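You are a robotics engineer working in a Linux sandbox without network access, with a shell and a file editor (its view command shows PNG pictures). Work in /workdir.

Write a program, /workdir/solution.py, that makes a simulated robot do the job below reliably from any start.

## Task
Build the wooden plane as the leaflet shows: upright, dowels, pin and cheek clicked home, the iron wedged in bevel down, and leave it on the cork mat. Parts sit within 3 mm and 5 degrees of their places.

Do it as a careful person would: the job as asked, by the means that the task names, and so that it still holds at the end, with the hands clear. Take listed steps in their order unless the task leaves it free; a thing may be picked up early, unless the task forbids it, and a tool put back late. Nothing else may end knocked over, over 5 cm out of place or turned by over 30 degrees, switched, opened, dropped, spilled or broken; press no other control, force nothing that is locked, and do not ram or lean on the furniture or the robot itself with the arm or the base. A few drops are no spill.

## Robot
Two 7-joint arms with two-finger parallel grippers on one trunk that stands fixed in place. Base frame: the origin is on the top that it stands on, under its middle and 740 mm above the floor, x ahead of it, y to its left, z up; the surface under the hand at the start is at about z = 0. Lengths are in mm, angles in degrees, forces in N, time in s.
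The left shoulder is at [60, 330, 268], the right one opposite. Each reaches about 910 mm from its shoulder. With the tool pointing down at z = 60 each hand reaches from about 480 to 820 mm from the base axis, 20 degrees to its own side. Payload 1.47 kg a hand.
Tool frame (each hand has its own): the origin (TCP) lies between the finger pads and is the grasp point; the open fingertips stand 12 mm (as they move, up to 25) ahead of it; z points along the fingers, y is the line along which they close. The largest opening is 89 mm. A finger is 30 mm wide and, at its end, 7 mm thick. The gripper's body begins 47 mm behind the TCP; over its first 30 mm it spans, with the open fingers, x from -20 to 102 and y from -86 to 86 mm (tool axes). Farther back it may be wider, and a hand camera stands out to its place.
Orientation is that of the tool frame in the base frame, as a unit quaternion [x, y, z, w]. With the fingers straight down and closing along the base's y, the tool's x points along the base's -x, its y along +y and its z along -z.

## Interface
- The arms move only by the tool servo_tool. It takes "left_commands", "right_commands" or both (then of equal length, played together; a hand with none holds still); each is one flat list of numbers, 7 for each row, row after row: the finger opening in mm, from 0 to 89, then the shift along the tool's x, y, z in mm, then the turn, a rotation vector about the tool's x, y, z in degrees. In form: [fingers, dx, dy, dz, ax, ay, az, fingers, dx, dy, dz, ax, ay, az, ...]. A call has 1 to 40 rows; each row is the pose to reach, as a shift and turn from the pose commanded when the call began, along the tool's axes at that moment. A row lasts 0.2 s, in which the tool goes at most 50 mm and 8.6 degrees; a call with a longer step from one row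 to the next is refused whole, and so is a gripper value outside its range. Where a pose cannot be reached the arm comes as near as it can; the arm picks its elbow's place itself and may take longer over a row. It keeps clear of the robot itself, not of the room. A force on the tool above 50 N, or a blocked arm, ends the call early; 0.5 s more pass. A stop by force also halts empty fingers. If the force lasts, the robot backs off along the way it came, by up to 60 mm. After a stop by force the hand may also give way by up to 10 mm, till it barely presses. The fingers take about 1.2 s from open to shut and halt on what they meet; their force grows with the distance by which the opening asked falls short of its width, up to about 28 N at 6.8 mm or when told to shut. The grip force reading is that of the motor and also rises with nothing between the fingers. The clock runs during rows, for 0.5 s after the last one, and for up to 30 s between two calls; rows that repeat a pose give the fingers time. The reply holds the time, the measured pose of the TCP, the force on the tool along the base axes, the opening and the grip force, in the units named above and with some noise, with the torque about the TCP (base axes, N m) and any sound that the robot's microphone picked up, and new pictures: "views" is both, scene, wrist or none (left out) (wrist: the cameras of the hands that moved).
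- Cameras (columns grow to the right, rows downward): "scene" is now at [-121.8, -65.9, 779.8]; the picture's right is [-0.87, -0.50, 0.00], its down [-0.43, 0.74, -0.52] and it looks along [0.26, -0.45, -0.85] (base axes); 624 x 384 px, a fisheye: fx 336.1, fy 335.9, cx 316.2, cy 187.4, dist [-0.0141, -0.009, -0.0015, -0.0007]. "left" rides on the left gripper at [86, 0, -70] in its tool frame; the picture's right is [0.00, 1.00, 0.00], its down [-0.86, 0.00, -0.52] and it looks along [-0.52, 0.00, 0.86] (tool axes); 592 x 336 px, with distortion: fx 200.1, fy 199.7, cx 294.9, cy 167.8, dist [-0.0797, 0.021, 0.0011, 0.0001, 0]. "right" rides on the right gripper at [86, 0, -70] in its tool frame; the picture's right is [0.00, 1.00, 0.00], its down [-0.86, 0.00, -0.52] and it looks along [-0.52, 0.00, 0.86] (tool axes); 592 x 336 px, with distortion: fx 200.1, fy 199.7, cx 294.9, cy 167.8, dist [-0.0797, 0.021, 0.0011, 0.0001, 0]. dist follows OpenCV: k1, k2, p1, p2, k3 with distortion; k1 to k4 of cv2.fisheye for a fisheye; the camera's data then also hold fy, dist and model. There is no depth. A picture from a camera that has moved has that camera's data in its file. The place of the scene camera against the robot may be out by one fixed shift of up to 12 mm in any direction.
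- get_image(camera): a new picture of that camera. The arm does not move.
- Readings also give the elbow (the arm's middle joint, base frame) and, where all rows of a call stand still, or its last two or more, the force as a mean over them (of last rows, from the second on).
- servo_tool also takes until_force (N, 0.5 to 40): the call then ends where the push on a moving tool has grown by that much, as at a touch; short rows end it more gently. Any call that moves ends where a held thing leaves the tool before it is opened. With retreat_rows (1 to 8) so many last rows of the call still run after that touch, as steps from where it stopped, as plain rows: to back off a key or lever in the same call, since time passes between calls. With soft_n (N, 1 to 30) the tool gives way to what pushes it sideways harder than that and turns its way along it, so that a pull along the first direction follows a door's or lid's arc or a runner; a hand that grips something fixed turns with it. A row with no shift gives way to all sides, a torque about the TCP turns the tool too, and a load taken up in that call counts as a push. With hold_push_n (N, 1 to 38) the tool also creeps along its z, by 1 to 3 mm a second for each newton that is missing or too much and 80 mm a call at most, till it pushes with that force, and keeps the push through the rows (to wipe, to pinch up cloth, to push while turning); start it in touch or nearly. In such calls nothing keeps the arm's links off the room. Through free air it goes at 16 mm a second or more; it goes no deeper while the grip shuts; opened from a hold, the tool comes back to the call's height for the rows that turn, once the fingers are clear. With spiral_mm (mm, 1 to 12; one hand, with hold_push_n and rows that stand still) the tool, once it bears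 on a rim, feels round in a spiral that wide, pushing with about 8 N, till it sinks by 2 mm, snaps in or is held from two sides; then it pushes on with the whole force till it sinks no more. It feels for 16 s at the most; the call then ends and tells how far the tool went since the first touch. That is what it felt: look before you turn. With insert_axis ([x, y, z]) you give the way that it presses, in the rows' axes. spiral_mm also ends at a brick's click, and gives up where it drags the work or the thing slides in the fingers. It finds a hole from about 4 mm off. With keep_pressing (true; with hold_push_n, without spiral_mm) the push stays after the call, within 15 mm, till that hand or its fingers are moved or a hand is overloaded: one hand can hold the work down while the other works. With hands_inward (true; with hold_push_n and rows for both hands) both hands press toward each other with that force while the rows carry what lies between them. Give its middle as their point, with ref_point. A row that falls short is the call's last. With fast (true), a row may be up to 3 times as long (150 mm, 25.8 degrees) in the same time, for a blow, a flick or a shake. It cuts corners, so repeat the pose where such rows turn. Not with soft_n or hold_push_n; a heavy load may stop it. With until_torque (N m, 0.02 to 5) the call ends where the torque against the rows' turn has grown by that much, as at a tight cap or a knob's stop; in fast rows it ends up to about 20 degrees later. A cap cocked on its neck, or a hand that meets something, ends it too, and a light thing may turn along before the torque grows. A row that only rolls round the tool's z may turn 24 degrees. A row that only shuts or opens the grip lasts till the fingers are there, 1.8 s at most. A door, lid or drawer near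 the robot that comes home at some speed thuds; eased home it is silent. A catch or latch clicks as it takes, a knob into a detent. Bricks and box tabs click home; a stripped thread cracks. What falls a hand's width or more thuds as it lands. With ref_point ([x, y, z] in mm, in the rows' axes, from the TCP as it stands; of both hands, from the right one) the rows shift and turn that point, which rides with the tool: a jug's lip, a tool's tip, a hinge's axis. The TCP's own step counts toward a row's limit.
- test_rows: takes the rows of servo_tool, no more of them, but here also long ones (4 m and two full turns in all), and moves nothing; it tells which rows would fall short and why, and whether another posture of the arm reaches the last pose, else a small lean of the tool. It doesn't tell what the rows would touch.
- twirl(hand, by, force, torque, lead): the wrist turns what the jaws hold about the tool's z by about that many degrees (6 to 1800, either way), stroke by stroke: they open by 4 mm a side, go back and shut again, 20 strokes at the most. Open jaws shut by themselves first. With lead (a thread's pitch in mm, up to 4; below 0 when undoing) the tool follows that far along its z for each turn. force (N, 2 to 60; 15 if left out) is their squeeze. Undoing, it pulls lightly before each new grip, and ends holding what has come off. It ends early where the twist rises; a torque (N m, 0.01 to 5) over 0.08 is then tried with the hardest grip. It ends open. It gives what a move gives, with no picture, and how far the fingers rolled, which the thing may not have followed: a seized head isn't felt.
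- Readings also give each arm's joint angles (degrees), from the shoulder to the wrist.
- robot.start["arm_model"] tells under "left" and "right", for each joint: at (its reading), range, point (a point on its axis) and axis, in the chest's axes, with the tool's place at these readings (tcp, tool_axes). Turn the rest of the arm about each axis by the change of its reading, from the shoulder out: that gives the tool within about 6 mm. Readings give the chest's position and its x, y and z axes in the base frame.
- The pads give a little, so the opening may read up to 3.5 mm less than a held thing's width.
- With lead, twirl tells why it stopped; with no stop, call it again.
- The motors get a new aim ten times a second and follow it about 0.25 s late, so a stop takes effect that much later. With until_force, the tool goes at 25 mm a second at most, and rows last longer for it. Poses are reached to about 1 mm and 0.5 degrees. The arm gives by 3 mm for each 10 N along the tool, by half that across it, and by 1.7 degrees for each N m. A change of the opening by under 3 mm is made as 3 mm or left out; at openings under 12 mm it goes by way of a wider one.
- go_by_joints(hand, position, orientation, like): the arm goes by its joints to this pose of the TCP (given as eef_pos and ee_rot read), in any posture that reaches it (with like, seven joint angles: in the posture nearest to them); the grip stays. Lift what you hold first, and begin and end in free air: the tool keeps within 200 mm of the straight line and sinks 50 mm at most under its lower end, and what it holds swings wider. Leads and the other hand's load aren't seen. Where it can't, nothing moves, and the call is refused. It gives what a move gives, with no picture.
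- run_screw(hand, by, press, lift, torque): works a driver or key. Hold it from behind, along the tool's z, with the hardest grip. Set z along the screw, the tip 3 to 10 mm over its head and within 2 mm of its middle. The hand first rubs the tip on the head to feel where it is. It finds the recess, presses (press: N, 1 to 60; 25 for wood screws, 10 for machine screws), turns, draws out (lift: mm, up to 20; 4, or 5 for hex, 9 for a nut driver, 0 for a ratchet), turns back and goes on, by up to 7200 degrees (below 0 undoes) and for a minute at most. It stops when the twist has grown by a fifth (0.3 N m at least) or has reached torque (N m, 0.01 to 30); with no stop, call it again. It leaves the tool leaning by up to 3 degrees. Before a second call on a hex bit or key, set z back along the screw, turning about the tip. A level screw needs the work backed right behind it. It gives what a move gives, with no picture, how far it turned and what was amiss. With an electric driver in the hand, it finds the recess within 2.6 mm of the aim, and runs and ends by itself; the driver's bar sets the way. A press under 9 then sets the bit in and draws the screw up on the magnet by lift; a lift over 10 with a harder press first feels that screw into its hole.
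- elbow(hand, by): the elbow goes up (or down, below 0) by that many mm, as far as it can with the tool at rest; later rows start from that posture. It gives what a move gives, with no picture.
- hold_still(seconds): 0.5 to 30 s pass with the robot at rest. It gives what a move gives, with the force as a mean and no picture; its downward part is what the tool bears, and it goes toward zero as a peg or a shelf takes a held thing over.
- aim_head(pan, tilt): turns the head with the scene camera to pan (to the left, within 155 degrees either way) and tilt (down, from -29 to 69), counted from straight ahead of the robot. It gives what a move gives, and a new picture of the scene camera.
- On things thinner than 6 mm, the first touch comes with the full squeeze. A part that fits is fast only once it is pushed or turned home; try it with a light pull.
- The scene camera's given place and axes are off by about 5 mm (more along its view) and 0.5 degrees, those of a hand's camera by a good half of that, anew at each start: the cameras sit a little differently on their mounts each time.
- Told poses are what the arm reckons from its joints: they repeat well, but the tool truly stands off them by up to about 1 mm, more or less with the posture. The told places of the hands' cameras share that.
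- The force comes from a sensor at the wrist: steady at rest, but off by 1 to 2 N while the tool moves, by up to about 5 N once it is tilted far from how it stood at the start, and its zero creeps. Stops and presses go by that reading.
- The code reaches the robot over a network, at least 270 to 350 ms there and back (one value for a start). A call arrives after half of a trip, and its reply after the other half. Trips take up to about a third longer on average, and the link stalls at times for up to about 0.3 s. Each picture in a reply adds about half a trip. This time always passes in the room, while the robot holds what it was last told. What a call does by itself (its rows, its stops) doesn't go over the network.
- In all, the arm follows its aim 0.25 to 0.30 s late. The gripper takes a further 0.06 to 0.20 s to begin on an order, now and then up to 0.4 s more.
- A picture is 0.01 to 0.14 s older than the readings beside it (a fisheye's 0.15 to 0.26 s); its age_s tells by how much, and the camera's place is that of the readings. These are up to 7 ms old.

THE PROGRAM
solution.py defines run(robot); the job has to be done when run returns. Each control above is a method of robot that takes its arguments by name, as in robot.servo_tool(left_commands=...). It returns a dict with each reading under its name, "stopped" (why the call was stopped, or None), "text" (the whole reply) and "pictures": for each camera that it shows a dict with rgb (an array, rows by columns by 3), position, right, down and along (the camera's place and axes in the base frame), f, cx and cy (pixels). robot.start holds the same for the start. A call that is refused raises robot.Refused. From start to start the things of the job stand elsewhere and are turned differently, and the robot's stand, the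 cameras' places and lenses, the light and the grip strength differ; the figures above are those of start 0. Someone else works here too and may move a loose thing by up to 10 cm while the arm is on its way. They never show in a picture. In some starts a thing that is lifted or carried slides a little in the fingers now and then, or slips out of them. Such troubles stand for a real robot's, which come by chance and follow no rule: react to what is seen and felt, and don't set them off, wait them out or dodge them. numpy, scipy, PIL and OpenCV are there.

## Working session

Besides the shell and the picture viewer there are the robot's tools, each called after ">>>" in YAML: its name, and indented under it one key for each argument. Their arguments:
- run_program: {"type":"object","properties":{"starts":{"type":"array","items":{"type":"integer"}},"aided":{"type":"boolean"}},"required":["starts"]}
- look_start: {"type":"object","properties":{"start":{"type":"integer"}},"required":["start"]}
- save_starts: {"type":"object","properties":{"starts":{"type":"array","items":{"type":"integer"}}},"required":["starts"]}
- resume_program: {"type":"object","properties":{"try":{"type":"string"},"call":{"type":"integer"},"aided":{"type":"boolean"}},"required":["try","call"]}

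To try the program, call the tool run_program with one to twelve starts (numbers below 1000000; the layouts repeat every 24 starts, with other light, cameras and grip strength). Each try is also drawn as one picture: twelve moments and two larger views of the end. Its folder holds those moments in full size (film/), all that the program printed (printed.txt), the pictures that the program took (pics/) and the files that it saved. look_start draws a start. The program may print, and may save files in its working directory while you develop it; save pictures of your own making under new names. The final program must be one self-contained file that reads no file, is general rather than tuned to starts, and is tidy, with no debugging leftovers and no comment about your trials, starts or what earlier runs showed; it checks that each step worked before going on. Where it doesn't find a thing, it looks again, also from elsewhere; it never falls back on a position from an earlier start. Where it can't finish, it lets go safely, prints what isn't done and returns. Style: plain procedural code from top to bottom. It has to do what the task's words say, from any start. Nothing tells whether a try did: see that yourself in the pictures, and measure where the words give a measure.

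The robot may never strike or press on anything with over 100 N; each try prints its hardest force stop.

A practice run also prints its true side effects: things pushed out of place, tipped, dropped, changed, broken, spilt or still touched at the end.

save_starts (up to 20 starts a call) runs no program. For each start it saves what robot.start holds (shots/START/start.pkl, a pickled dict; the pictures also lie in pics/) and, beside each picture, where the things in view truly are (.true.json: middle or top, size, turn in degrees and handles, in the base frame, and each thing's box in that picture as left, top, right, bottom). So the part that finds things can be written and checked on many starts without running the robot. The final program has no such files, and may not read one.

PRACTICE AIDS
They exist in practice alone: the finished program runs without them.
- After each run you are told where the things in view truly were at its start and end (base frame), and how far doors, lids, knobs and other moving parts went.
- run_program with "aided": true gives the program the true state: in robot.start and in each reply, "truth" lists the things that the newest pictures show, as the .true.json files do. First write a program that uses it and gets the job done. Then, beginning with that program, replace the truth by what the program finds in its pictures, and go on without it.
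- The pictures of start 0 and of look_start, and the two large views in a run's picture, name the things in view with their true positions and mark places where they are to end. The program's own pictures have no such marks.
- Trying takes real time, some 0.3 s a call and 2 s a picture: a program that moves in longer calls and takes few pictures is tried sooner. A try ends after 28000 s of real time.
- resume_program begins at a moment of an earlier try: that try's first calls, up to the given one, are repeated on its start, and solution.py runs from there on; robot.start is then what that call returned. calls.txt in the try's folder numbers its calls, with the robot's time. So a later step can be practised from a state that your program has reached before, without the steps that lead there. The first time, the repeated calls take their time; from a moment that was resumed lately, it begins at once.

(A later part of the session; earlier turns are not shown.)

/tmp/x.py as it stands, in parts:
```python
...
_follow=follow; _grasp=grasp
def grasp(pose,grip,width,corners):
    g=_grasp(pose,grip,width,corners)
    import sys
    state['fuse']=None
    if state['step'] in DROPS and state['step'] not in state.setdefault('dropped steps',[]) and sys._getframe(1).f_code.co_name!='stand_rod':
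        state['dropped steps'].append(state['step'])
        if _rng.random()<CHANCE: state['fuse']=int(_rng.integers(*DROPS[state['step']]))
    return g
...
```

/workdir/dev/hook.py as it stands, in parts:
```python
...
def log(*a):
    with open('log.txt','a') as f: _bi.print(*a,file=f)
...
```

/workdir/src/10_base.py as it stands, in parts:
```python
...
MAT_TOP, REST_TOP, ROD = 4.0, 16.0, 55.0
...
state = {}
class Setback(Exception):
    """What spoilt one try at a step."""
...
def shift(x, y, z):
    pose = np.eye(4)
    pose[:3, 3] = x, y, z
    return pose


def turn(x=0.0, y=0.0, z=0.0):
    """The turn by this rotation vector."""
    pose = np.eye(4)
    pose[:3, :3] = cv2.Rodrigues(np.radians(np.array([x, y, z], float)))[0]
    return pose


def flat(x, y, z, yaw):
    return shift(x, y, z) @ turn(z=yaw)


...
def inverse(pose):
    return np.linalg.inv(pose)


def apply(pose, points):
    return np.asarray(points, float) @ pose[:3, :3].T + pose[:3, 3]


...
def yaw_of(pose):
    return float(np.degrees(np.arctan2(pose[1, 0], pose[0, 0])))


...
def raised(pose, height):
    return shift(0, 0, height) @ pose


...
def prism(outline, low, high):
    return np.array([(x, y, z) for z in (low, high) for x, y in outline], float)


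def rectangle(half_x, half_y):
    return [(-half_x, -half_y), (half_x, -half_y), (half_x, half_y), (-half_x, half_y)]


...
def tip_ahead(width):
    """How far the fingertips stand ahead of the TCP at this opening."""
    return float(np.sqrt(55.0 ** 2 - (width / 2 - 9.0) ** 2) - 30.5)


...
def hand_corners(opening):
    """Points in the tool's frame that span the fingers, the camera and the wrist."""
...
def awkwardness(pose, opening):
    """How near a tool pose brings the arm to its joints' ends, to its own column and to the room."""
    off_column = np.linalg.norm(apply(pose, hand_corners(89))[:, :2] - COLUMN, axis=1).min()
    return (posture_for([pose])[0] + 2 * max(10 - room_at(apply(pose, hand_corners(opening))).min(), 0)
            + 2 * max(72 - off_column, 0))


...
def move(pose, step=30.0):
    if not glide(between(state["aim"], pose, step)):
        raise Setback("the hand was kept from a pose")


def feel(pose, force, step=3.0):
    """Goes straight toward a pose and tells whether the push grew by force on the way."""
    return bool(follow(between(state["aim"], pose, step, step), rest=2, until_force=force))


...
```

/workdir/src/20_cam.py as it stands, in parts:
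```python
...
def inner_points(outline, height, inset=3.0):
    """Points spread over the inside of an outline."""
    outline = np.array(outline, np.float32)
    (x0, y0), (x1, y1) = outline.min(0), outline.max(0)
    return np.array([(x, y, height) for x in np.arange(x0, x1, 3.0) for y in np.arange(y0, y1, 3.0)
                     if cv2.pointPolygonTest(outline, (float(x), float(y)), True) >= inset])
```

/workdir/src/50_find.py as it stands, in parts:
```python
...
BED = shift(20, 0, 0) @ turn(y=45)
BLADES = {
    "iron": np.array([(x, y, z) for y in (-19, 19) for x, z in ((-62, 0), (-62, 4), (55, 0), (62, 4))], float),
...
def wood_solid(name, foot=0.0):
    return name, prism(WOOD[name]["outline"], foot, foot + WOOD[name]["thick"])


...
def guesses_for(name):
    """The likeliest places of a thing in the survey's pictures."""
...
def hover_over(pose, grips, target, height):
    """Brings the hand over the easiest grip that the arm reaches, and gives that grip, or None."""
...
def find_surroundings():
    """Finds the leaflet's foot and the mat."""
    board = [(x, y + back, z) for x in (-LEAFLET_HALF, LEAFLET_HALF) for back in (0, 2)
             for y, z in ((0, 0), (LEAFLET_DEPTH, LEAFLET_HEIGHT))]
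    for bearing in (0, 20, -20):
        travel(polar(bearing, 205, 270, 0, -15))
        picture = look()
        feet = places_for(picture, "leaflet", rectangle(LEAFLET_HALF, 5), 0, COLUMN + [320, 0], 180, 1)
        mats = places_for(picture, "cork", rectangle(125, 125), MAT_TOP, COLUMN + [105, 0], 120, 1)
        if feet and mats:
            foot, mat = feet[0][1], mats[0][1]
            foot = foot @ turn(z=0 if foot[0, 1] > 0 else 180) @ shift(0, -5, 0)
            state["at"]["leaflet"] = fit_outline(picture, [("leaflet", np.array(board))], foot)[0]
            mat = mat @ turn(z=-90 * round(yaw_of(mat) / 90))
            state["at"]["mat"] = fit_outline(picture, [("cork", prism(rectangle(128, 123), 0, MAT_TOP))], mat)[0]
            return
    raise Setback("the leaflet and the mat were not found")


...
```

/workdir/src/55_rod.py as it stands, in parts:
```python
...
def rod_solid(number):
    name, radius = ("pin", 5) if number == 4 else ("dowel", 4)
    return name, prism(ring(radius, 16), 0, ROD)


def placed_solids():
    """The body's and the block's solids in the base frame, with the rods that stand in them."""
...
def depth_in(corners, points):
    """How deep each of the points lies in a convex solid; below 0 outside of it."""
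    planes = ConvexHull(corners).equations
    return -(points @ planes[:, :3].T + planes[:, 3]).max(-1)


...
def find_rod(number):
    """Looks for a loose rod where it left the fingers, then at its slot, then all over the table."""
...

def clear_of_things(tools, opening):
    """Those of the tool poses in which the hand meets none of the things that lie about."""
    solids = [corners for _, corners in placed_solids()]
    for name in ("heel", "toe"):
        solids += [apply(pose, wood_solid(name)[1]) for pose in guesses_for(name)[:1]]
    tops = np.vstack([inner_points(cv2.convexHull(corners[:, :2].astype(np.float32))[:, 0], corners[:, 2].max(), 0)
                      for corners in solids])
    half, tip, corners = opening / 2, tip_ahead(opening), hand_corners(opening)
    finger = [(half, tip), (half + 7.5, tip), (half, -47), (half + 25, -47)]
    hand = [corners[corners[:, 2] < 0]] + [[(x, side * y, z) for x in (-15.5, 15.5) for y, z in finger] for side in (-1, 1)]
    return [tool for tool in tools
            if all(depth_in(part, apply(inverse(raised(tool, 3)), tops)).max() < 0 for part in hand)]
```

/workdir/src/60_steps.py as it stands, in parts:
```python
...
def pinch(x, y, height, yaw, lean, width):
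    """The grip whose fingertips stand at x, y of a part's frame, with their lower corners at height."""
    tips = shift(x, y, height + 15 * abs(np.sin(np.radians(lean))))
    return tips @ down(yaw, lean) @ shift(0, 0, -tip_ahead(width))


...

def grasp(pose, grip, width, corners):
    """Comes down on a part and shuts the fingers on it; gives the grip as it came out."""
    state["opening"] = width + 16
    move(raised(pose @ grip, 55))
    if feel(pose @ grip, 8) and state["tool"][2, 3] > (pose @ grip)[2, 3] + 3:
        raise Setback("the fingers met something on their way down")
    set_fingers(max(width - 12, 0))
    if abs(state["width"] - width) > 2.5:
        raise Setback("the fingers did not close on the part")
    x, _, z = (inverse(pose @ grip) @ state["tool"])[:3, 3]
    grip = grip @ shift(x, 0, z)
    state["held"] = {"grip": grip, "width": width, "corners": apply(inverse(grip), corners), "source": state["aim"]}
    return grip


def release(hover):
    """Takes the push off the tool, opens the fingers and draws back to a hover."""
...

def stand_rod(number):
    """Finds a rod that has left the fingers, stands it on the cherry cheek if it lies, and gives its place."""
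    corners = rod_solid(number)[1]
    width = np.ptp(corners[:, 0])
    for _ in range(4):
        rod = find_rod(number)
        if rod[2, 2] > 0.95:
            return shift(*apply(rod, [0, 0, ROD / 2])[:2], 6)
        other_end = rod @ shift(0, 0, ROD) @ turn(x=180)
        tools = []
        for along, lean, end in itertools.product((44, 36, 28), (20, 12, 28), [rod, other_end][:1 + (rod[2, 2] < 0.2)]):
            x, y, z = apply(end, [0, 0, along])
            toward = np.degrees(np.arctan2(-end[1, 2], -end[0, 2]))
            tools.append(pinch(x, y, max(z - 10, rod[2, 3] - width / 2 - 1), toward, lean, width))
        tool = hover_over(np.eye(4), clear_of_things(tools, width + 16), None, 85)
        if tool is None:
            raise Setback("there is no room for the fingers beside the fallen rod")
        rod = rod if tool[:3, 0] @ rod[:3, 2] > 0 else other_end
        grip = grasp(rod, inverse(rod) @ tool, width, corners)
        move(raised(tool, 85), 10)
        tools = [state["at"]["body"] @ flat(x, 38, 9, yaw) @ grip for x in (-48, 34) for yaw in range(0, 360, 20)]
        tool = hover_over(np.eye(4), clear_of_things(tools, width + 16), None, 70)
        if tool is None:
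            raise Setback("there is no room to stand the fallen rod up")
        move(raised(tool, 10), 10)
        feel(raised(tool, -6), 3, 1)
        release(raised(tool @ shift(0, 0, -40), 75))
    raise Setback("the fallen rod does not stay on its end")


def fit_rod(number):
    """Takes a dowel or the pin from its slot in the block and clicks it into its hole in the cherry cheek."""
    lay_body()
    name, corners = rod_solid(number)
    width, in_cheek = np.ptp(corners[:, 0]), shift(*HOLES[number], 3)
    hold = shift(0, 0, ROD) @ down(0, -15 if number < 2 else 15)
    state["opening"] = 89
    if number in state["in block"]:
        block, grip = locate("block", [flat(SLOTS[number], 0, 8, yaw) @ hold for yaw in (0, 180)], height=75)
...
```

```bash
cd /workdir; python - <<'E'
f='src/55_rod.py'; s=open(f).read()
s=s[:s.index('def clear_of_things')]+'''def tops_of_things():
    """Points all over the tops of the things among which a rod may have fallen."""
    solids = [corners for _, corners in placed_solids()] + [apply(state["at"]["mat"], MAT)]
    for name in ("heel", "toe"):
        solids += [apply(pose, wood_solid(name)[1]) for pose in guesses_for(name)[:1]]
    return np.vstack([inner_points(cv2.convexHull(corners[:, :2].astype(np.float32))[:, 0], corners[:, 2].max(), 0)
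                      for corners in solids])


def free_of(tops, tools, opening):
    """Those of the tool poses in which the hand meets neither these tops nor the table."""
    half, tip, corners = opening / 2, tip_ahead(opening), hand_corners(opening)
    body, finger = corners[corners[:, 2] < 0], [(half, tip), (half + 8, tip), (half, -47), (half + 25, -47)]
    hand = [body] + [[(x, side * y, z) for x in (-17, 17) for y, z in finger] for side in (-1, 1)]
    return [tool for tool in tools if apply(tool, body)[:, 2].min() > 25
            and all(depth_in(part, apply(inverse(raised(tool, 2.5)), tops)).max() < 0 for part in hand)]
'''
open(f,'w').write(s)
f='src/50_find.py'; s=open(f).read()
s=s.replace('''BLADES = {''','''MAT = prism(rectangle(128, 123), 0, MAT_TOP)
BLADES = {''',1).replace('[("cork", prism(rectangle(128, 123), 0, MAT_TOP))]','[("cork", MAT)]')
open(f,'w').write(s)
f='src/60_steps.py'; s=open(f).read()
a=s.index('def stand_rod'); b=s.index('def fit_rod')
s=s[:a]+'''def rod_grips(rod, radius, tops):
    """Free tool poses on a fallen rod: those that let it be stood up at once if there are any, else all others."""
    def grips(alongs, yaws, leans, width):
        tools = [flat(*apply(rod, [0, 0, ROD / 2 + along]), yaw_of(rod @ turn(y=-90)) + yaw)
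                 @ pinch(ahead, 0, -radius - 1, 0, lean, width)
                 for (lean, ahead), along, yaw in itertools.product(leans, alongs, yaws)]
        return free_of(tops, tools, width + 12)

    lies = rod[2, 2] < 0.2
    standing = [(20, 0), (13, 0)]
    tools = grips((16, 9), [180], standing, 2 * radius) + (grips((-16, -9), [0], standing, 2 * radius) if lies else [])
    others = [(0, 0), (0, 10), (0, -10), (20, 11), (-20, -11), (35, 11), (-35, -11)]
    return ([tool for tool in tools if awkwardness(tool, 24) < 25]
            or grips((0, 15, -15), (0, 180), others, 2 * radius) + (grips([0], (90, -90), others, ROD) if lies else []))


def stand_rod(number):
    """Finds a rod that has left the fingers, stands it on the cherry cheek if it has fallen, and gives its place."""
    corners = rod_solid(number)[1]
    radius, body, tops = corners[:, 0].max(), state["at"]["body"], tops_of_things()
    stands = [body @ flat(x, 38, 9, yaw) for x in (-48, 34) for yaw in range(0, 360, 20)]
    beds = [body @ flat(14, y, 9 + radius, yaw) @ turn(y=90) @ shift(0, 0, -ROD / 2) for y in (34, 42) for yaw in (0, 180)]
    for _ in range(4):
        rod = find_rod(number)
        if rod[2, 2] > 0.95:
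            return shift(*apply(rod, [0, 0, ROD / 2])[:2], 6)
        tool = hover_over(np.eye(4), rod_grips(rod, radius, tops), None, 85)
        if tool is None:
            raise Setback("there is no room for the fingers at the fallen rod")
        if rod[2, 2] < 0.2 and tool[:3, 0] @ rod[:3, 2] < 0:
            rod = rod @ shift(0, 0, ROD) @ turn(x=180)
        width = ROD if abs(tool[:3, 1] @ rod[:3, 2]) > 0.7 else 2 * radius
        grip = grasp(rod, inverse(rod) @ tool, width, corners, 12)
        move(raised(tool, 85), 10)
        for places in (stands, beds):
            tool = hover_over(np.eye(4), free_of(tops, [place @ grip for place in places], width + 16), None, 70)
            if tool is not None:
                break
        else:
            raise Setback("there is no room to set the fallen rod down")
        move(raised(tool, 10), 10)
        feel(raised(tool, -6), 3, 1)
        release(raised(tool @ shift(0, 0, -30), 65))
    raise Setback("the fallen rod does not stay on its end")


'''+s[b:]
s=s.replace('clear_of_things(tools, width + 16)','free_of(tops_of_things(), tools, width + 16)')
s=s.replace('def grasp(pose, grip, width, corners):','def grasp(pose, grip, width, corners, play=16):').replace('state["opening"] = width + 16\n    move(raised(pose @ grip, 55))','state["opening"] = width + play\n    move(raised(pose @ grip, 55))')
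open(f,'w').write(s)
f='dev/inject.py'; s=open(f).read()
s=s.replace('def grasp(pose,grip,width,corners):\n    g=_grasp(pose,grip,width,corners)','def grasp(*a):\n    g=_grasp(*a)')
open(f,'w').write(s)
E
(cat dev/inject.py; echo "DROPS={k:(3,30) for k in range(2,7)}; CHANCE=0.7; LAST=6") > /tmp/x.py; dev/build.sh - /tmp/x.py
cat > dev/ev.sh <<'E'
#!/bin/bash
for d in $(ls -d /workdir/runs/$1_* | sort -t t -k3 -n); do echo "== $(basename $d)"; grep -E "==== S|INJECT|DROPPED|      rod|probe|FAILED|Error|DONE|CHECK" $d/log.txt | grep -vE "probe -?0\.|slipped out" | sed -e 's/==== STEP \([0-9]*\).*/[\1]/; s/==== SETBACK/SETBACK/; s/  */ /g; s/\(\.[0-9]\)[0-9]/\1/g' | tr '\n' ';' | cut -c1-${2:-1500}; echo; done
E
chmod +x dev/ev.sh
```

```text
(no output)
```

>>> run_program:
  starts: [100,103,107,111]
  aided: true

```text
start 100: the program ran to its end; ended at 571 s after 255 calls; force stops 0; side effects: none; picture: runs/040_start100/film.png
truly, at the start (base frame, mm): cork mat top [165.0, -330.0, 4.0], turned -90.0 degrees; cherry plane cheek middle [223.0, -336.0, 9.0], turned -91.0 degrees; heel block middle [142.0, -94.0, 20.0], turned -83.0 degrees; toe block middle [56.0, -136.0, 20.0], turned -64.0 degrees; thick plane iron middle [246.0, -566.0, 18.0], turned -72.0 degrees; plane wedge middle [180.0, -588.0, 21.0], turned -72.0 degrees; plane dowel middle [302.0, -81.0, 36.0], turned -67.0 degrees; plane dowel middle [329.0, -144.0, 36.0], turned -67.0 degrees; plane dowel middle [342.0, -175.0, 36.0], turned -67.0 degrees; brass cross pin middle [316.0, -112.0, 36.0], turned -67.0 degrees; walnut plane cheek middle [0.0, -573.0, 5.0], turned -94.0 degrees; dowel block middle [316.0, -112.0, 12.0], turned -67.0 degrees; ribbed rest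 middle [213.0, -577.0, 8.0], turned -72.0 degrees; raised panel middle [225.0, 108.0, 9.0], turned -90.0 degrees; raised panel middle [225.0, 200.0, 9.0], turned -90.0 degrees; wooden plane leaflet middle [454.0, -451.0, 133.0], turned -77.0 degrees
truly, at the end (base frame, mm): cork mat top [165.0, -330.0, 4.0], turned -90.0 degrees; cherry plane cheek middle [256.0, -328.0, 9.0], turned -91.0 degrees; heel block middle [142.0, -94.0, 20.0], turned -83.0 degrees; toe block middle [56.0, -136.0, 20.0], turned -64.0 degrees; thick plane iron middle [246.0, -566.0, 18.0], turned -72.0 degrees; plane dowel middle [289.0, -50.0, 36.0], turned -68.0 degrees; plane dowel middle [301.0, -82.0, 36.0], turned -68.0 degrees; plane dowel middle [243.0, -381.0, 36.0], turned -83.0 degrees; plane dowel middle [259.0, -404.0, 35.0], turned 149.0 degrees; brass cross pin middle [314.0, -113.0, 36.0], turned -68.0 degrees; walnut plane cheek middle [0.0, -573.0, 5.0], turned -94.0 degrees; dowel block middle [314.0, -113.0, 12.0], turned -68.0 degrees; raised panel middle [225.0, 108.0, 9.0], turned -90.0 degrees; turned door knob middle [65.0, 86.0, 32.0], turned -90.0 degrees; door peg middle [84.0, 126.0, 24.0], turned -90.0 degrees; raised panel middle [225.0, 200.0, 9.0], turned -90.0 degrees

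start 103: the program ran to its end; ended at 610 s after 249 calls; force stops 0; side effects: none; picture: runs/040_start103/film.png
truly, at the start (base frame, mm): cork mat top [165.0, -330.0, 4.0], turned -90.0 degrees; cherry plane cheek middle [224.0, -335.0, 9.0], turned -79.0 degrees; heel block middle [175.0, -120.0, 20.0], turned -105.0 degrees; toe block middle [63.0, -88.0, 20.0], turned -94.0 degrees; thick plane iron middle [277.0, -597.0, 18.0], turned -109.0 degrees; plane wedge middle [211.0, -575.0, 21.0], turned -109.0 degrees; plane dowel middle [271.0, -43.0, 36.0], turned -92.0 degrees; plane dowel middle [270.0, -77.0, 36.0], turned -92.0 degrees; plane dowel middle [268.0, -145.0, 36.0], turned -92.0 degrees; plane dowel middle [267.0, -179.0, 36.0], turned -92.0 degrees; brass cross pin middle [269.0, -111.0, 36.0], turned -92.0 degrees; walnut plane cheek middle [54.0, -595.0, 5.0], turned -99.0 degrees; wooden plane leaflet middle [451.0, -280.0, 133.0], turned -83.0 degrees; ribbed rest middle [244.0, -586.0, 8.0], turned -109.0 degrees; dowel block middle [269.0, -111.0, 12.0], turned -92.0 degrees; raised panel middle [225.0, 108.0, 9.0], turned -90.0 degrees
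truly, at the end (base frame, mm): cork mat top [165.0, -330.0, 4.0], turned -90.0 degrees; cherry plane cheek middle [261.0, -336.0, 9.0], turned -90.0 degrees; heel block middle [175.0, -120.0, 20.0], turned -105.0 degrees; toe block middle [63.0, -88.0, 20.0], turned -94.0 degrees; thick plane iron middle [277.0, -597.0, 18.0], turned -109.0 degrees; plane wedge middle [211.0, -575.0, 21.0], turned -109.0 degrees; plane dowel middle [270.0, -78.0, 36.0], turned -92.0 degrees; brass cross pin middle [269.0, -112.0, 36.0], turned -92.0 degrees; walnut plane cheek middle [54.0, -595.0, 5.0], turned -99.0 degrees; dowel block middle [269.0, -112.0, 12.0], turned -92.0 degrees; turned door knob middle [65.0, 86.0, 32.0], turned -90.0 degrees; raised panel middle [225.0, 108.0, 9.0], turned -90.0 degrees; peg block middle [65.0, 145.0, 13.0], turned -90.0 degrees; door peg middle [84.0, 164.0, 24.0], turned -90.0 degrees; door peg middle [46.0, 164.0, 24.0], turned -90.0 degrees; door peg middle [84.0, 202.0, 24.0], turned -90.0 degrees

start 107: the program ran to its end; ended at 580 s after 258 calls; force stops 0; side effects: none; picture: runs/040_start107/film.png
truly, at the start (base frame, mm): cork mat top [165.0, -330.0, 4.0], turned -90.0 degrees; cherry plane cheek middle [186.0, -331.0, 9.0], turned -88.0 degrees; heel block middle [166.0, -93.0, 20.0], turned -108.0 degrees; toe block middle [74.0, -80.0, 20.0], turned -77.0 degrees; thick plane iron middle [261.0, -550.0, 18.0], turned -87.0 degrees; plane wedge middle [191.0, -554.0, 21.0], turned -87.0 degrees; plane dowel middle [305.0, -45.0, 36.0], turned -94.0 degrees; plane dowel middle [303.0, -79.0, 36.0], turned -94.0 degrees; plane dowel middle [298.0, -147.0, 36.0], turned -94.0 degrees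; plane dowel middle [296.0, -181.0, 36.0], turned -94.0 degrees; brass cross pin middle [301.0, -113.0, 36.0], turned -94.0 degrees; walnut plane cheek middle [57.0, -589.0, 5.0], turned -71.0 degrees; ribbed rest middle [226.0, -552.0, 8.0], turned -87.0 degrees; dowel block middle [301.0, -113.0, 12.0], turned -94.0 degrees; wooden plane leaflet middle [475.0, -302.0, 133.0], turned -98.0 degrees; raised panel middle [225.0, 108.0, 9.0], turned -90.0 degrees
truly, at the end (base frame, mm): cork mat top [165.0, -330.0, 4.0], turned -90.0 degrees; cherry plane cheek middle [261.0, -330.0, 9.0], turned -89.0 degrees; heel block middle [166.0, -93.0, 20.0], turned -108.0 degrees; toe block middle [74.0, -80.0, 20.0], turned -77.0 degrees; thick plane iron middle [261.0, -550.0, 18.0], turned -87.0 degrees; plane wedge middle [191.0, -554.0, 21.0], turned -87.0 degrees; brass cross pin middle [301.0, -113.0, 36.0], turned -94.0 degrees; dowel block middle [301.0, -113.0, 12.0], turned -94.0 degrees; turned door knob middle [65.0, 86.0, 32.0], turned -90.0 degrees; raised panel middle [225.0, 108.0, 9.0], turned -90.0 degrees; peg block middle [65.0, 145.0, 13.0], turned -90.0 degrees; raised panel middle [225.0, 200.0, 9.0], turned -90.0 degrees; wooden plane leaflet middle [475.0, -302.0, 133.0], turned -98.0 degrees; panelled door leaflet middle [479.0, 420.0, 133.0], turned -90.0 degrees

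start 111: the program ran to its end; ended at 1175 s after 501 calls; force stops 0; side effects: none; picture: runs/040_start111/film.png
truly, at the start (base frame, mm): cork mat top [165.0, -330.0, 4.0], turned -90.0 degrees; cherry plane cheek middle [216.0, -337.0, 9.0], turned -91.0 degrees; heel block middle [156.0, -82.0, 20.0], turned -100.0 degrees; toe block middle [48.0, -126.0, 20.0], turned -64.0 degrees; thick plane iron middle [233.0, -602.0, 18.0], turned -119.0 degrees; plane wedge middle [171.0, -568.0, 21.0], turned -119.0 degrees; plane dowel middle [255.0, -1.0, 36.0], turned -90.0 degrees; plane dowel middle [255.0, -35.0, 36.0], turned -90.0 degrees; plane dowel middle [255.0, -103.0, 36.0], turned -90.0 degrees; plane dowel middle [255.0, -137.0, 36.0], turned -90.0 degrees; brass cross pin middle [255.0, -69.0, 36.0], turned -90.0 degrees; walnut plane cheek middle [-9.0, -564.0, 5.0], turned -86.0 degrees; ribbed rest middle [202.0, -585.0, 8.0], turned -119.0 degrees; wooden plane leaflet middle [468.0, -262.0, 133.0], turned -87.0 degrees; dowel block middle [255.0, -69.0, 12.0], turned -90.0 degrees; raised panel middle [225.0, 108.0, 9.0], turned -90.0 degrees
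truly, at the end (base frame, mm): cork mat top [165.0, -330.0, 4.0], turned -90.0 degrees; cherry plane cheek middle [263.0, -330.0, 9.0], turned -89.0 degrees; heel block middle [156.0, -82.0, 20.0], turned -100.0 degrees; toe block middle [48.0, -126.0, 20.0], turned -64.0 degrees; plane wedge middle [171.0, -568.0, 21.0], turned -119.0 degrees; plane dowel middle [260.0, -258.0, 35.0], turned -125.0 degrees; plane dowel middle [252.0, -304.0, 35.0], turned -89.0 degrees; plane dowel middle [251.0, -384.0, 35.0], turned -120.0 degrees; plane dowel middle [267.0, -406.0, 35.0], turned 41.0 degrees; brass cross pin middle [325.0, -276.0, 5.0], turned -90.0 degrees; walnut plane cheek middle [-9.0, -564.0, 5.0], turned -86.0 degrees; dowel block middle [254.0, -69.0, 12.0], turned -91.0 degrees; turned door knob middle [65.0, 86.0, 32.0], turned -90.0 degrees; raised panel middle [225.0, 108.0, 9.0], turned -90.0 degrees; door peg middle [84.0, 126.0, 24.0], turned -90.0 degrees; door peg middle [46.0, 126.0, 24.0], turned -90.0 degrees
```

```bash
cd /workdir; dev/ev.sh 040
```

```text
== 040_start100
[0];[1];[2]; INJECTED DROP [ 259.5 -403.5 71.6]; rod [ 259.3 -404.0 41.5] [ 0. -0.0 1. ] 0.8 0.8; probe -1.8;[3]; INJECTED DROP [ 242.1 -380.4 73.5]; rod [ 241.9 -380.8 43.4] [ 0.0 -0.0 1. ] 0.6 0.7; rod [ 314.9 -173.7 19.0] [ 0.4 -0.8 0.1] 0.5 0.4; rod [ 142.6 -304.5 27.9] [0.4 0.7 0.4] 0.5 0.4; rod [278.9 -89.4 15.2] [-0.2 0.2 0.9] 0.8 0.5; rod [ 314.2 -169.1 24.2] [ 0.3 -0.9 0.1] 0.6 0.4;SETBACK the rod that left the fingers was not found; rod [ 314.2 -169.5 24.1] [ 0.3 -0.8 0.2] 0.6 0.3; rod [ 315.7 -172.6 22.0] [ 0.4 -0.9 0.1 ] 0.5 0.4; rod [ 355.1 -177.7 47.3] [-0.3 0.1 0.9] 0.4 0.4; rod [280.5 -88.8 9.4] [-0.3 0.6 0.6] 0.8 0.4; rod [ 312.7 -164.2 24.3] [-0.1 0.7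 0.6] 0.5 0.4;SETBACK the rod that left the fingers was not found; rod [ 312.9 -164.6 25.5] [ 0.3 -0.8 0.2] 0.5 0.4; rod [ 316.2 -172. 23.7] [ 0.3 -0.9 0.0] 0.5 0.4; rod [ 119.5 -322.3 7.2] [-0.0 1. 0.0] 0.4 0.3; rod [284.9 -96.3 5.1] [-0.2 0.2 0.9] 0.8 0.2; rod [ 313.6 -166.6 25.9] [ 0.3 -0.9 0.1] 0.5 0.4;SETBACK the rod that left the fingers was not found; rod [ 314.5 -167.9 25.7] [ 0.3 -0.9 0.1] 0.5 0.4; rod [ 316.1 -172.1 23.3] [ 0.3 -0.9 0.0] 0.5 0.3; rod [315.3 -59.2 19.8 ] [ 0.3 -0.7 -0.6 ] 0.6 0.2; rod [278.0 -87.6 14.9] [-0.2 0.2 0.9] 0.8 0.5; rod [ 314.2 -169.6 24.9 ] [ 0.3 -0.9 0.1] 0.6 0.4;SETBACK the rod that left the fingers was not found;==== FAILED Traceback (most recent call last):;

== 040_start103
[0];[1];[2];[3]; INJECTED DROP [ 258.3 -390.1 72.8]; rod [ 258.2 -388.6 48.5] [ 0.0 -0.0 1. ] 0.6 0.6; rod [ 356.6 -178.8 46.2] [-0.0 0.6 0.7] 0.6 0.6; rod [ 257.0 -388.9 45.5 ] [0.0 0.0 1. ] 0.7 0.6; rod [ 258.1 -388.8 48.5] [ 0.0 -0.0 1. ] 0.6 0.6; rod [ 357.3 -187.4 35.8] [0.0 0.2 0.9] 0.6 0.6; rod [250.8 -46.5 9.9] [-0.2 -0.5 0.7] 0.6 0.5;SETBACK the rod that left the fingers was not found; rod [249.1 -86.1 10.9] [0.0 0.9 0.3] 0.6 0.5; rod [ 356.4 -178.6 43.5] [-0.0 0.6 0.7] 0.6 0.5; rod [ 257.0 -389.0 45.4 ] [0.0 0.0 1. ] 0.7 0.7; rod [ 258.0 -389.1 48.4 ] [ 0.0 -0.0 1. ] 0.6 0.6; rod [ 356.4 -181.7 48.9] [-0.0 0.5 0.8] 0.7 0.6; rod [250.1 -54.8 9.8] [0.0 0.9 0.3] 0.6 0.8;SETBACK the rod that left the fingers was not found; rod [249.0 -94.6 10.2] [0.0 0.9 0.2] 0.6 0.6; rod [ 356.5 -163.2 53.1] [-0.2 -0.0 0.9] 0.6 0.5; rod [ 257.0 -389.0 45.3] [0.0 0.0 1. ] 0.7 0.7; rod [ 258.1 -388.6 48.2] [ 0.0 -0.0 1. ] 0.6 0.7; rod [ 356.5 -182.8 48.7] [-0.0 0.4 0.8] 0.6 0.5; rod [249.9 -49.7 12.7 ] [-0.2 -0.6 0.7 ] 0.6 0.7;SETBACK the rod that left the fingers was not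 found; rod [248.5 -96.0 11.1] [0.0 0.9 0.2] 0.6 0.6; rod [ 356.4 -179.0 43.9] [-0.0 0.6 0.7] 0.6 0.6; rod [ 257.2 -388.8 45.4] [ 0.0 -0. 1. ] 0.8 0.7; rod [ 258.0 -388.5 48.0] [ 0.0 -0.0 1. ] 0.6 0.6; rod [ 356.5 -182.3 48.5] [-0.0 0.5 0.8] 0.6 0.5; rod [249.6 -54.7 11.1] [0.0 0.9 0.3] 0.6 0.7;SETBACK the rod that left the fingers was not found;==== FAILED Traceback (most recent call last):;

== 040_start107
[0];[1];SETBACK the fingers did not close on the part;[2];[3]; INJECTED DROP [ 249.4 -385.7 72.7]; rod [ 139.7 -318.1 27.5] [ 0.7 -0.1 0.6] 0.7 0.3; rod [328.6 -65.9 16.1] [0.0 0.9 0.1] 0.7 0.5; rod [ 275.1 -169.2 19.8] [0.1 0.9 0.0] 0.7 0.5; rod [ 248.7 -384.3 43.3] [0.1 0.0 0.9] 0.6 0.4; rod [ 155.1 -302.7 36.7 ] [0.6 0.3 0.6] 0.6 0.3; rod [278.9 -90.8 17.0] [-0.3 -0.0 0.9] 0.6 0.2;SETBACK the rod that left the fingers was not found; rod [280.7 -89.8 12.7] [-0.2 0.2 0.9] 0.6 0.2; rod [328.2 -71.7 16.0] [0.1 0.9 0.1] 0.7 0.5; rod [ 249.1 -383.8 43.5] [0.1 0.0 0.9] 0.6 0.5; rod [ 162.6 -294.7 44.1] [0.6 0.3 0.6] 0.6 0.2; rod [280.4 -90.1 12.9] [-0.2 0.4 0.8] 0.6 0.4;SETBACK the rod that left the fingers was not found; rod [279.4 -91.7 16.6 ] [-0.4 -0.0 0.9] 0.6 0.2; rod [328.2 -65.9 17.0] [0.1 0.9 0.0] 0.7 0.5; rod [ 274.4 -169.7 19.4 ] [ 0.0 1. -0.0] 0.7 0.5; rod [ 248.4 -384.2 43.9] [0.1 0.0 0.9] 0.6 0.5; rod [ 157.7 -291.7 40.6] [0.6 0.1 0.7 ] 0.6 0.1; rod [280.7 -87.3 13.5 ] [-0.3 0.0 0.9] 0.6 0.5;SETBACK the rod that left the fingers was not found; rod [279.8 -87.6 14.9] [-0.3 0.2 0.9] 0.6 0.4; rod [ 323.1 -143.2 16.5] [0.1 0.9 0.0] 0.6 0.2; rod [ 248.0 -384.8 43.6] [0.1 0.0 0.9] 0.6 0.6; rod [ 119.7 -304.8 10.0] [-0.5 0.8 -0.1] 0.5 0.4; rod [280.8 -87.8 12.0] [-0.3 0.2 0.9] 0.6 0.3;SETBACK the rod that left the fingers was not found;==== FAILED Traceback (most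 recent call last):;

== 040_start111
[0];[1];[2]; INJECTED DROP [ 298.3 -252.6 138.7]; rod [ 322.1 -221.6 4.3] [ 1. -0.0 -0. ] 0.9 0.9; rod [ 279.3 -339.7 17.9] [0.0 1. 0.0] 0.9 1.0; rod [ 277.4 -278.9 44.7] [-0.0 0.0 1. ] 0.9 0.9; probe -7.4;[3]; INJECTED DROP [ 261.3 -380.1 72.5]; rod [ 260.4 -379.4 46.6] [ 0.0 -0.0 1. ] 0.6 0.7; rod [ 378.2 -158.4 38.3 ] [-0.6 0.4 0.5] 0.7 0.5;SETBACK the fingers did not close on the part; rod [ 375.4 -162.0 32.4 ] [-0.2 0.4 0.8] 0.7 0.7; rod [ 245.0 -136.1 43.5] [0.5 0.4 0.7] 0.6 0.4; rod [ 259.9 -379.7 44.8] [ 0.0 -0. 1. ] 0.7 0.7; rod [ 260.7 -379.9 46.6] [-0.0 -0.0 1. ] 0.7 0.7; probe -6.8;[4];[5]; INJECTED DROP [ 262.3 -255.2 136.6]; rod [ 202.3 -249.8 9.8] [ 0.7 0.6 -0. ] 0.9 0.9; rod [ 273.8 -280.4 46.5] [0. 0.0 1. ] 0.8 0.9;SETBACK the fingers met something on their way down; rod [ 271.3 -284.7 45.6] [-0.0 -0. 1. ] 0.8 0.8; probe -7.1;[6]; INJECTED DROP [ 288.4 -301.5 137.3]; rod [ 324.4 -275.6 4.0] [ 1. 0.0 -0. ] 0.9 0.9; rod [ 323.8 -275.6 3.5] [ 1. 0.0 -0.0] 0.9 0.9; rod [ 324.3 -275.9 4.4] [-1. 0.0 0.0] 0.9 0.8;SETBACK the rod that left the fingers was not found; rod [ 324.4 -275.4 3.3] [-1. -0.0 0.0] 0.9 0.9; rod [ 323.8 -275.9 4.6] [-1. 0.0 0.0] 0.9 0.8;SETBACK the rod that left the fingers was not found; rod [ 324.2 -275.5 4.0] [ 1. 0.0 -0.0] 0.9 0.9; rod [ 324.1 -275.8 4.5] [-1. 0.0 0.0] 0.9 0.8;SETBACK the rod that left the fingers was not found; rod [ 323.8 -275.8 4.7] [ 1. 0.0 -0.0] 0.9 0.9; rod [ 324.3 -275.6 5.0] [-1. 0.0 0.0] 0.9 0.8;SETBACK the rod that
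```

```bash
cd /workdir; grep -B12 -m1 "met something" runs/040_start111/log.txt | cut -c1-200; awk '/==== STEP 5/{p=1} p' runs/040_start111/log.txt | sed -n 25,60p | grep -vE "look|find_rod" | cut -c1-220
```

```text
299 move<release<stand_rod  t684 [275.4, -229.0, 133.2] F [0.9, -0.4, -0.3] w 23.5 q 65 14 -8 135 -29 95 162  
300 travel<find_rod<stand_rod  t688 [275.1, -256.1, 109.5] F [0.3, -0.3, -0.1] w 88.4 q 55 -51 -33 172 -42 59 107  
   look 59 find_rod<stand_rod
302 travel<find_rod<stand_rod  t694 [275.4, -256.2, 109.4] F [0.4, 0.0, 0.2] w 88.4 q 57 -73 -51 177 -57 67 38  
   look 60 find_rod<stand_rod
304 travel<find_rod<stand_rod  t699 [275.3, -256.0, 109.7] F [0.6, 0.0, 0.3] w 88.4 q 67 -85 -66 169 -60 80 -31  
   look 61 find_rod<stand_rod
      rod [ 273.84 -280.43   46.56] [0.   0.01 1.  ] 0.86 0.91
   costs [40.19 38.17 10.82  4.44  1.28  1.52  1.83  2.19  2.55  6.54 14.43]
307 travel<hover_over<fit_rod  t707 [273.7, -280.8, 135.2] F [0.5, -0.3, 0.4] w 88.4 q 59 -56 -55 160 -31 74 67  
309 move<grasp<grasp  t710 [273.4, -281.0, 115.8] F [0.6, -0.1, 0.2] w 24.1 q 60 -54 -58 161 -34 70 67  
310 feel<grasp<grasp {'until_force': 8} t714 [274.4, -280.6, 78.8] F [0.0, -0.7, 1.3] w 24.1 q 63 -48 -66 164 -38 61 66 TOUCH 
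==== SETBACK the fingers met something on their way down
      rod [ 202.36 -249.83    9.88] [ 0.79  0.61 -0.  ] 0.96 0.99
   costs [0.01 0.89 2.52]
285 travel<hover_over<stand_rod  t650 [215.6, -239.5, 117.9] F [0.8, -0.1, 0.1] w 88.7 q 87 -54 -55 161 -36 83 30  
287 move<grasp<grasp  t652 [215.5, -239.5, 87.6] F [0.5, -0.1, 0.1] w 19.7 q 88 -50 -61 163 -40 76 30  
288 feel<grasp<grasp {'until_force': 8} t657 [216.2, -239.2, 33.1] F [0.5, -0.5, 0.1] w 19.7 q 95 -40 -75 165 -46 62 30  
289 set_fingers<grasp<grasp  t659 [216.1, -239.1, 33.1] F [0.5, -0.6, 0.2] w 8.1 q 95 -40 -75 165 -46 62 30  
290 move<stand_rod<fit_rod  t662 [215.2, -239.3, 117.9] F [0.4, -0.7, 0.3] w 8.1 q 86 -53 -55 161 -35 82 29  
   costs [  3.25   5.95  11.96  13.12 134.83  17.24   5.68  25.41 160.8  301.87 329.76 247.47  90.6    6.1   13.7   95.26  19.42  17.85  86.96 185.45 332.01 304.69 201.18  35.11]
292 travel<hover_over<stand_rod  t671 [275.1, -256.3, 127.2] F [1.1, -0.3, 0.1] w 8.1 q 62 11 -7 139 -31 93 163  
294 move<stand_rod<fit_rod  t674 [275.2, -256.4, 67.3] F [0.9, -0.3, -0.2] w 8.1 q 63 22 -9 138 -30 84 166  
295 feel<stand_rod<fit_rod {'until_force': 3} t677 [275.4, -256.3, 58.0] F [1.0, 0.0, 0.4] w 8.1 q 63 24 -9 138 -30 83 167 TOUCH 
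296 release<stand_rod<fit_rod  t678 [275.3, -256.5, 58.0] F [0.9, -0.1, 0.4] w 8.1 q 63 24 -9 138 -30 83 167  
297 set_fingers<release<stand_rod  t680 [275.3, -256.5, 57.9] F [0.9, -0.1, 0.0] w 23.5 q 63 24 -9 138 -30 83 167  
298 move<release<stand_rod  t682 [275.5, -245.1, 87.7] F [1.1, -0.1, -0.2] w 23.5 q 64 19 -8 137 -30 88 165  
299 move<release<stand_rod  t684 [275.4, -229.0, 133.2] F [0.9, -0.4, -0.3] w 23.5 q 65 14 -8 135 -29 95 162  
      rod [ 273.84 -280.43   46.56] [0.   0.01 1.  ] 0.86 0.91
   costs [40.19 38.17 10.82  4.44  1.28  1.52  1.83  2.19  2.55  6.54 14.43]
307 travel<hover_over<fit_rod  t707 [273.7, -280.8, 135.2] F [0.5, -0.3, 0.4] w 88.4 q 59 -56 -55 160 -31 74 67  
309 move<grasp<grasp  t710 [273.4, -281.0, 115.8] F [0.6, -0.1, 0.2] w 24.1 q 60 -54 -58 161 -34 70 67  
310 feel<grasp<grasp {'until_force': 8} t714 [274.4, -280.6, 78.8] F [0.0, -0.7, 1.3] w 24.1 q 63 -48 -66 164 -38 61 66 TOUCH 
==== SETBACK the fingers met something on their way down
   ALL cherry plane cheek [266.0, -326.0, 9.0] yaw -90 tilt 0 z [4.0, 13.0] | plane dowel [275.0, -281.0, 41.0] yaw 175 tilt 180 z [13.0, 68.0] | plane dowel [256.0, -300.0, 35.0] yaw -90 tilt 0 z [7.0, 62.0] | plane dow
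== dump set05_1 after call 311
312 release<clear_hand  t716 [274.3, -280.6, 78.9] F [0.0, -0.7, 0.9] w 24.1 q 63 -48 -66 164 -38 61 66  
313 set_fingers<release<clear_hand  t718 [274.3, -280.6, 78.8] F [0.1, -0.5, 0.1] w 40.0 q 63 -48 -66 164 -38 61 66  
```

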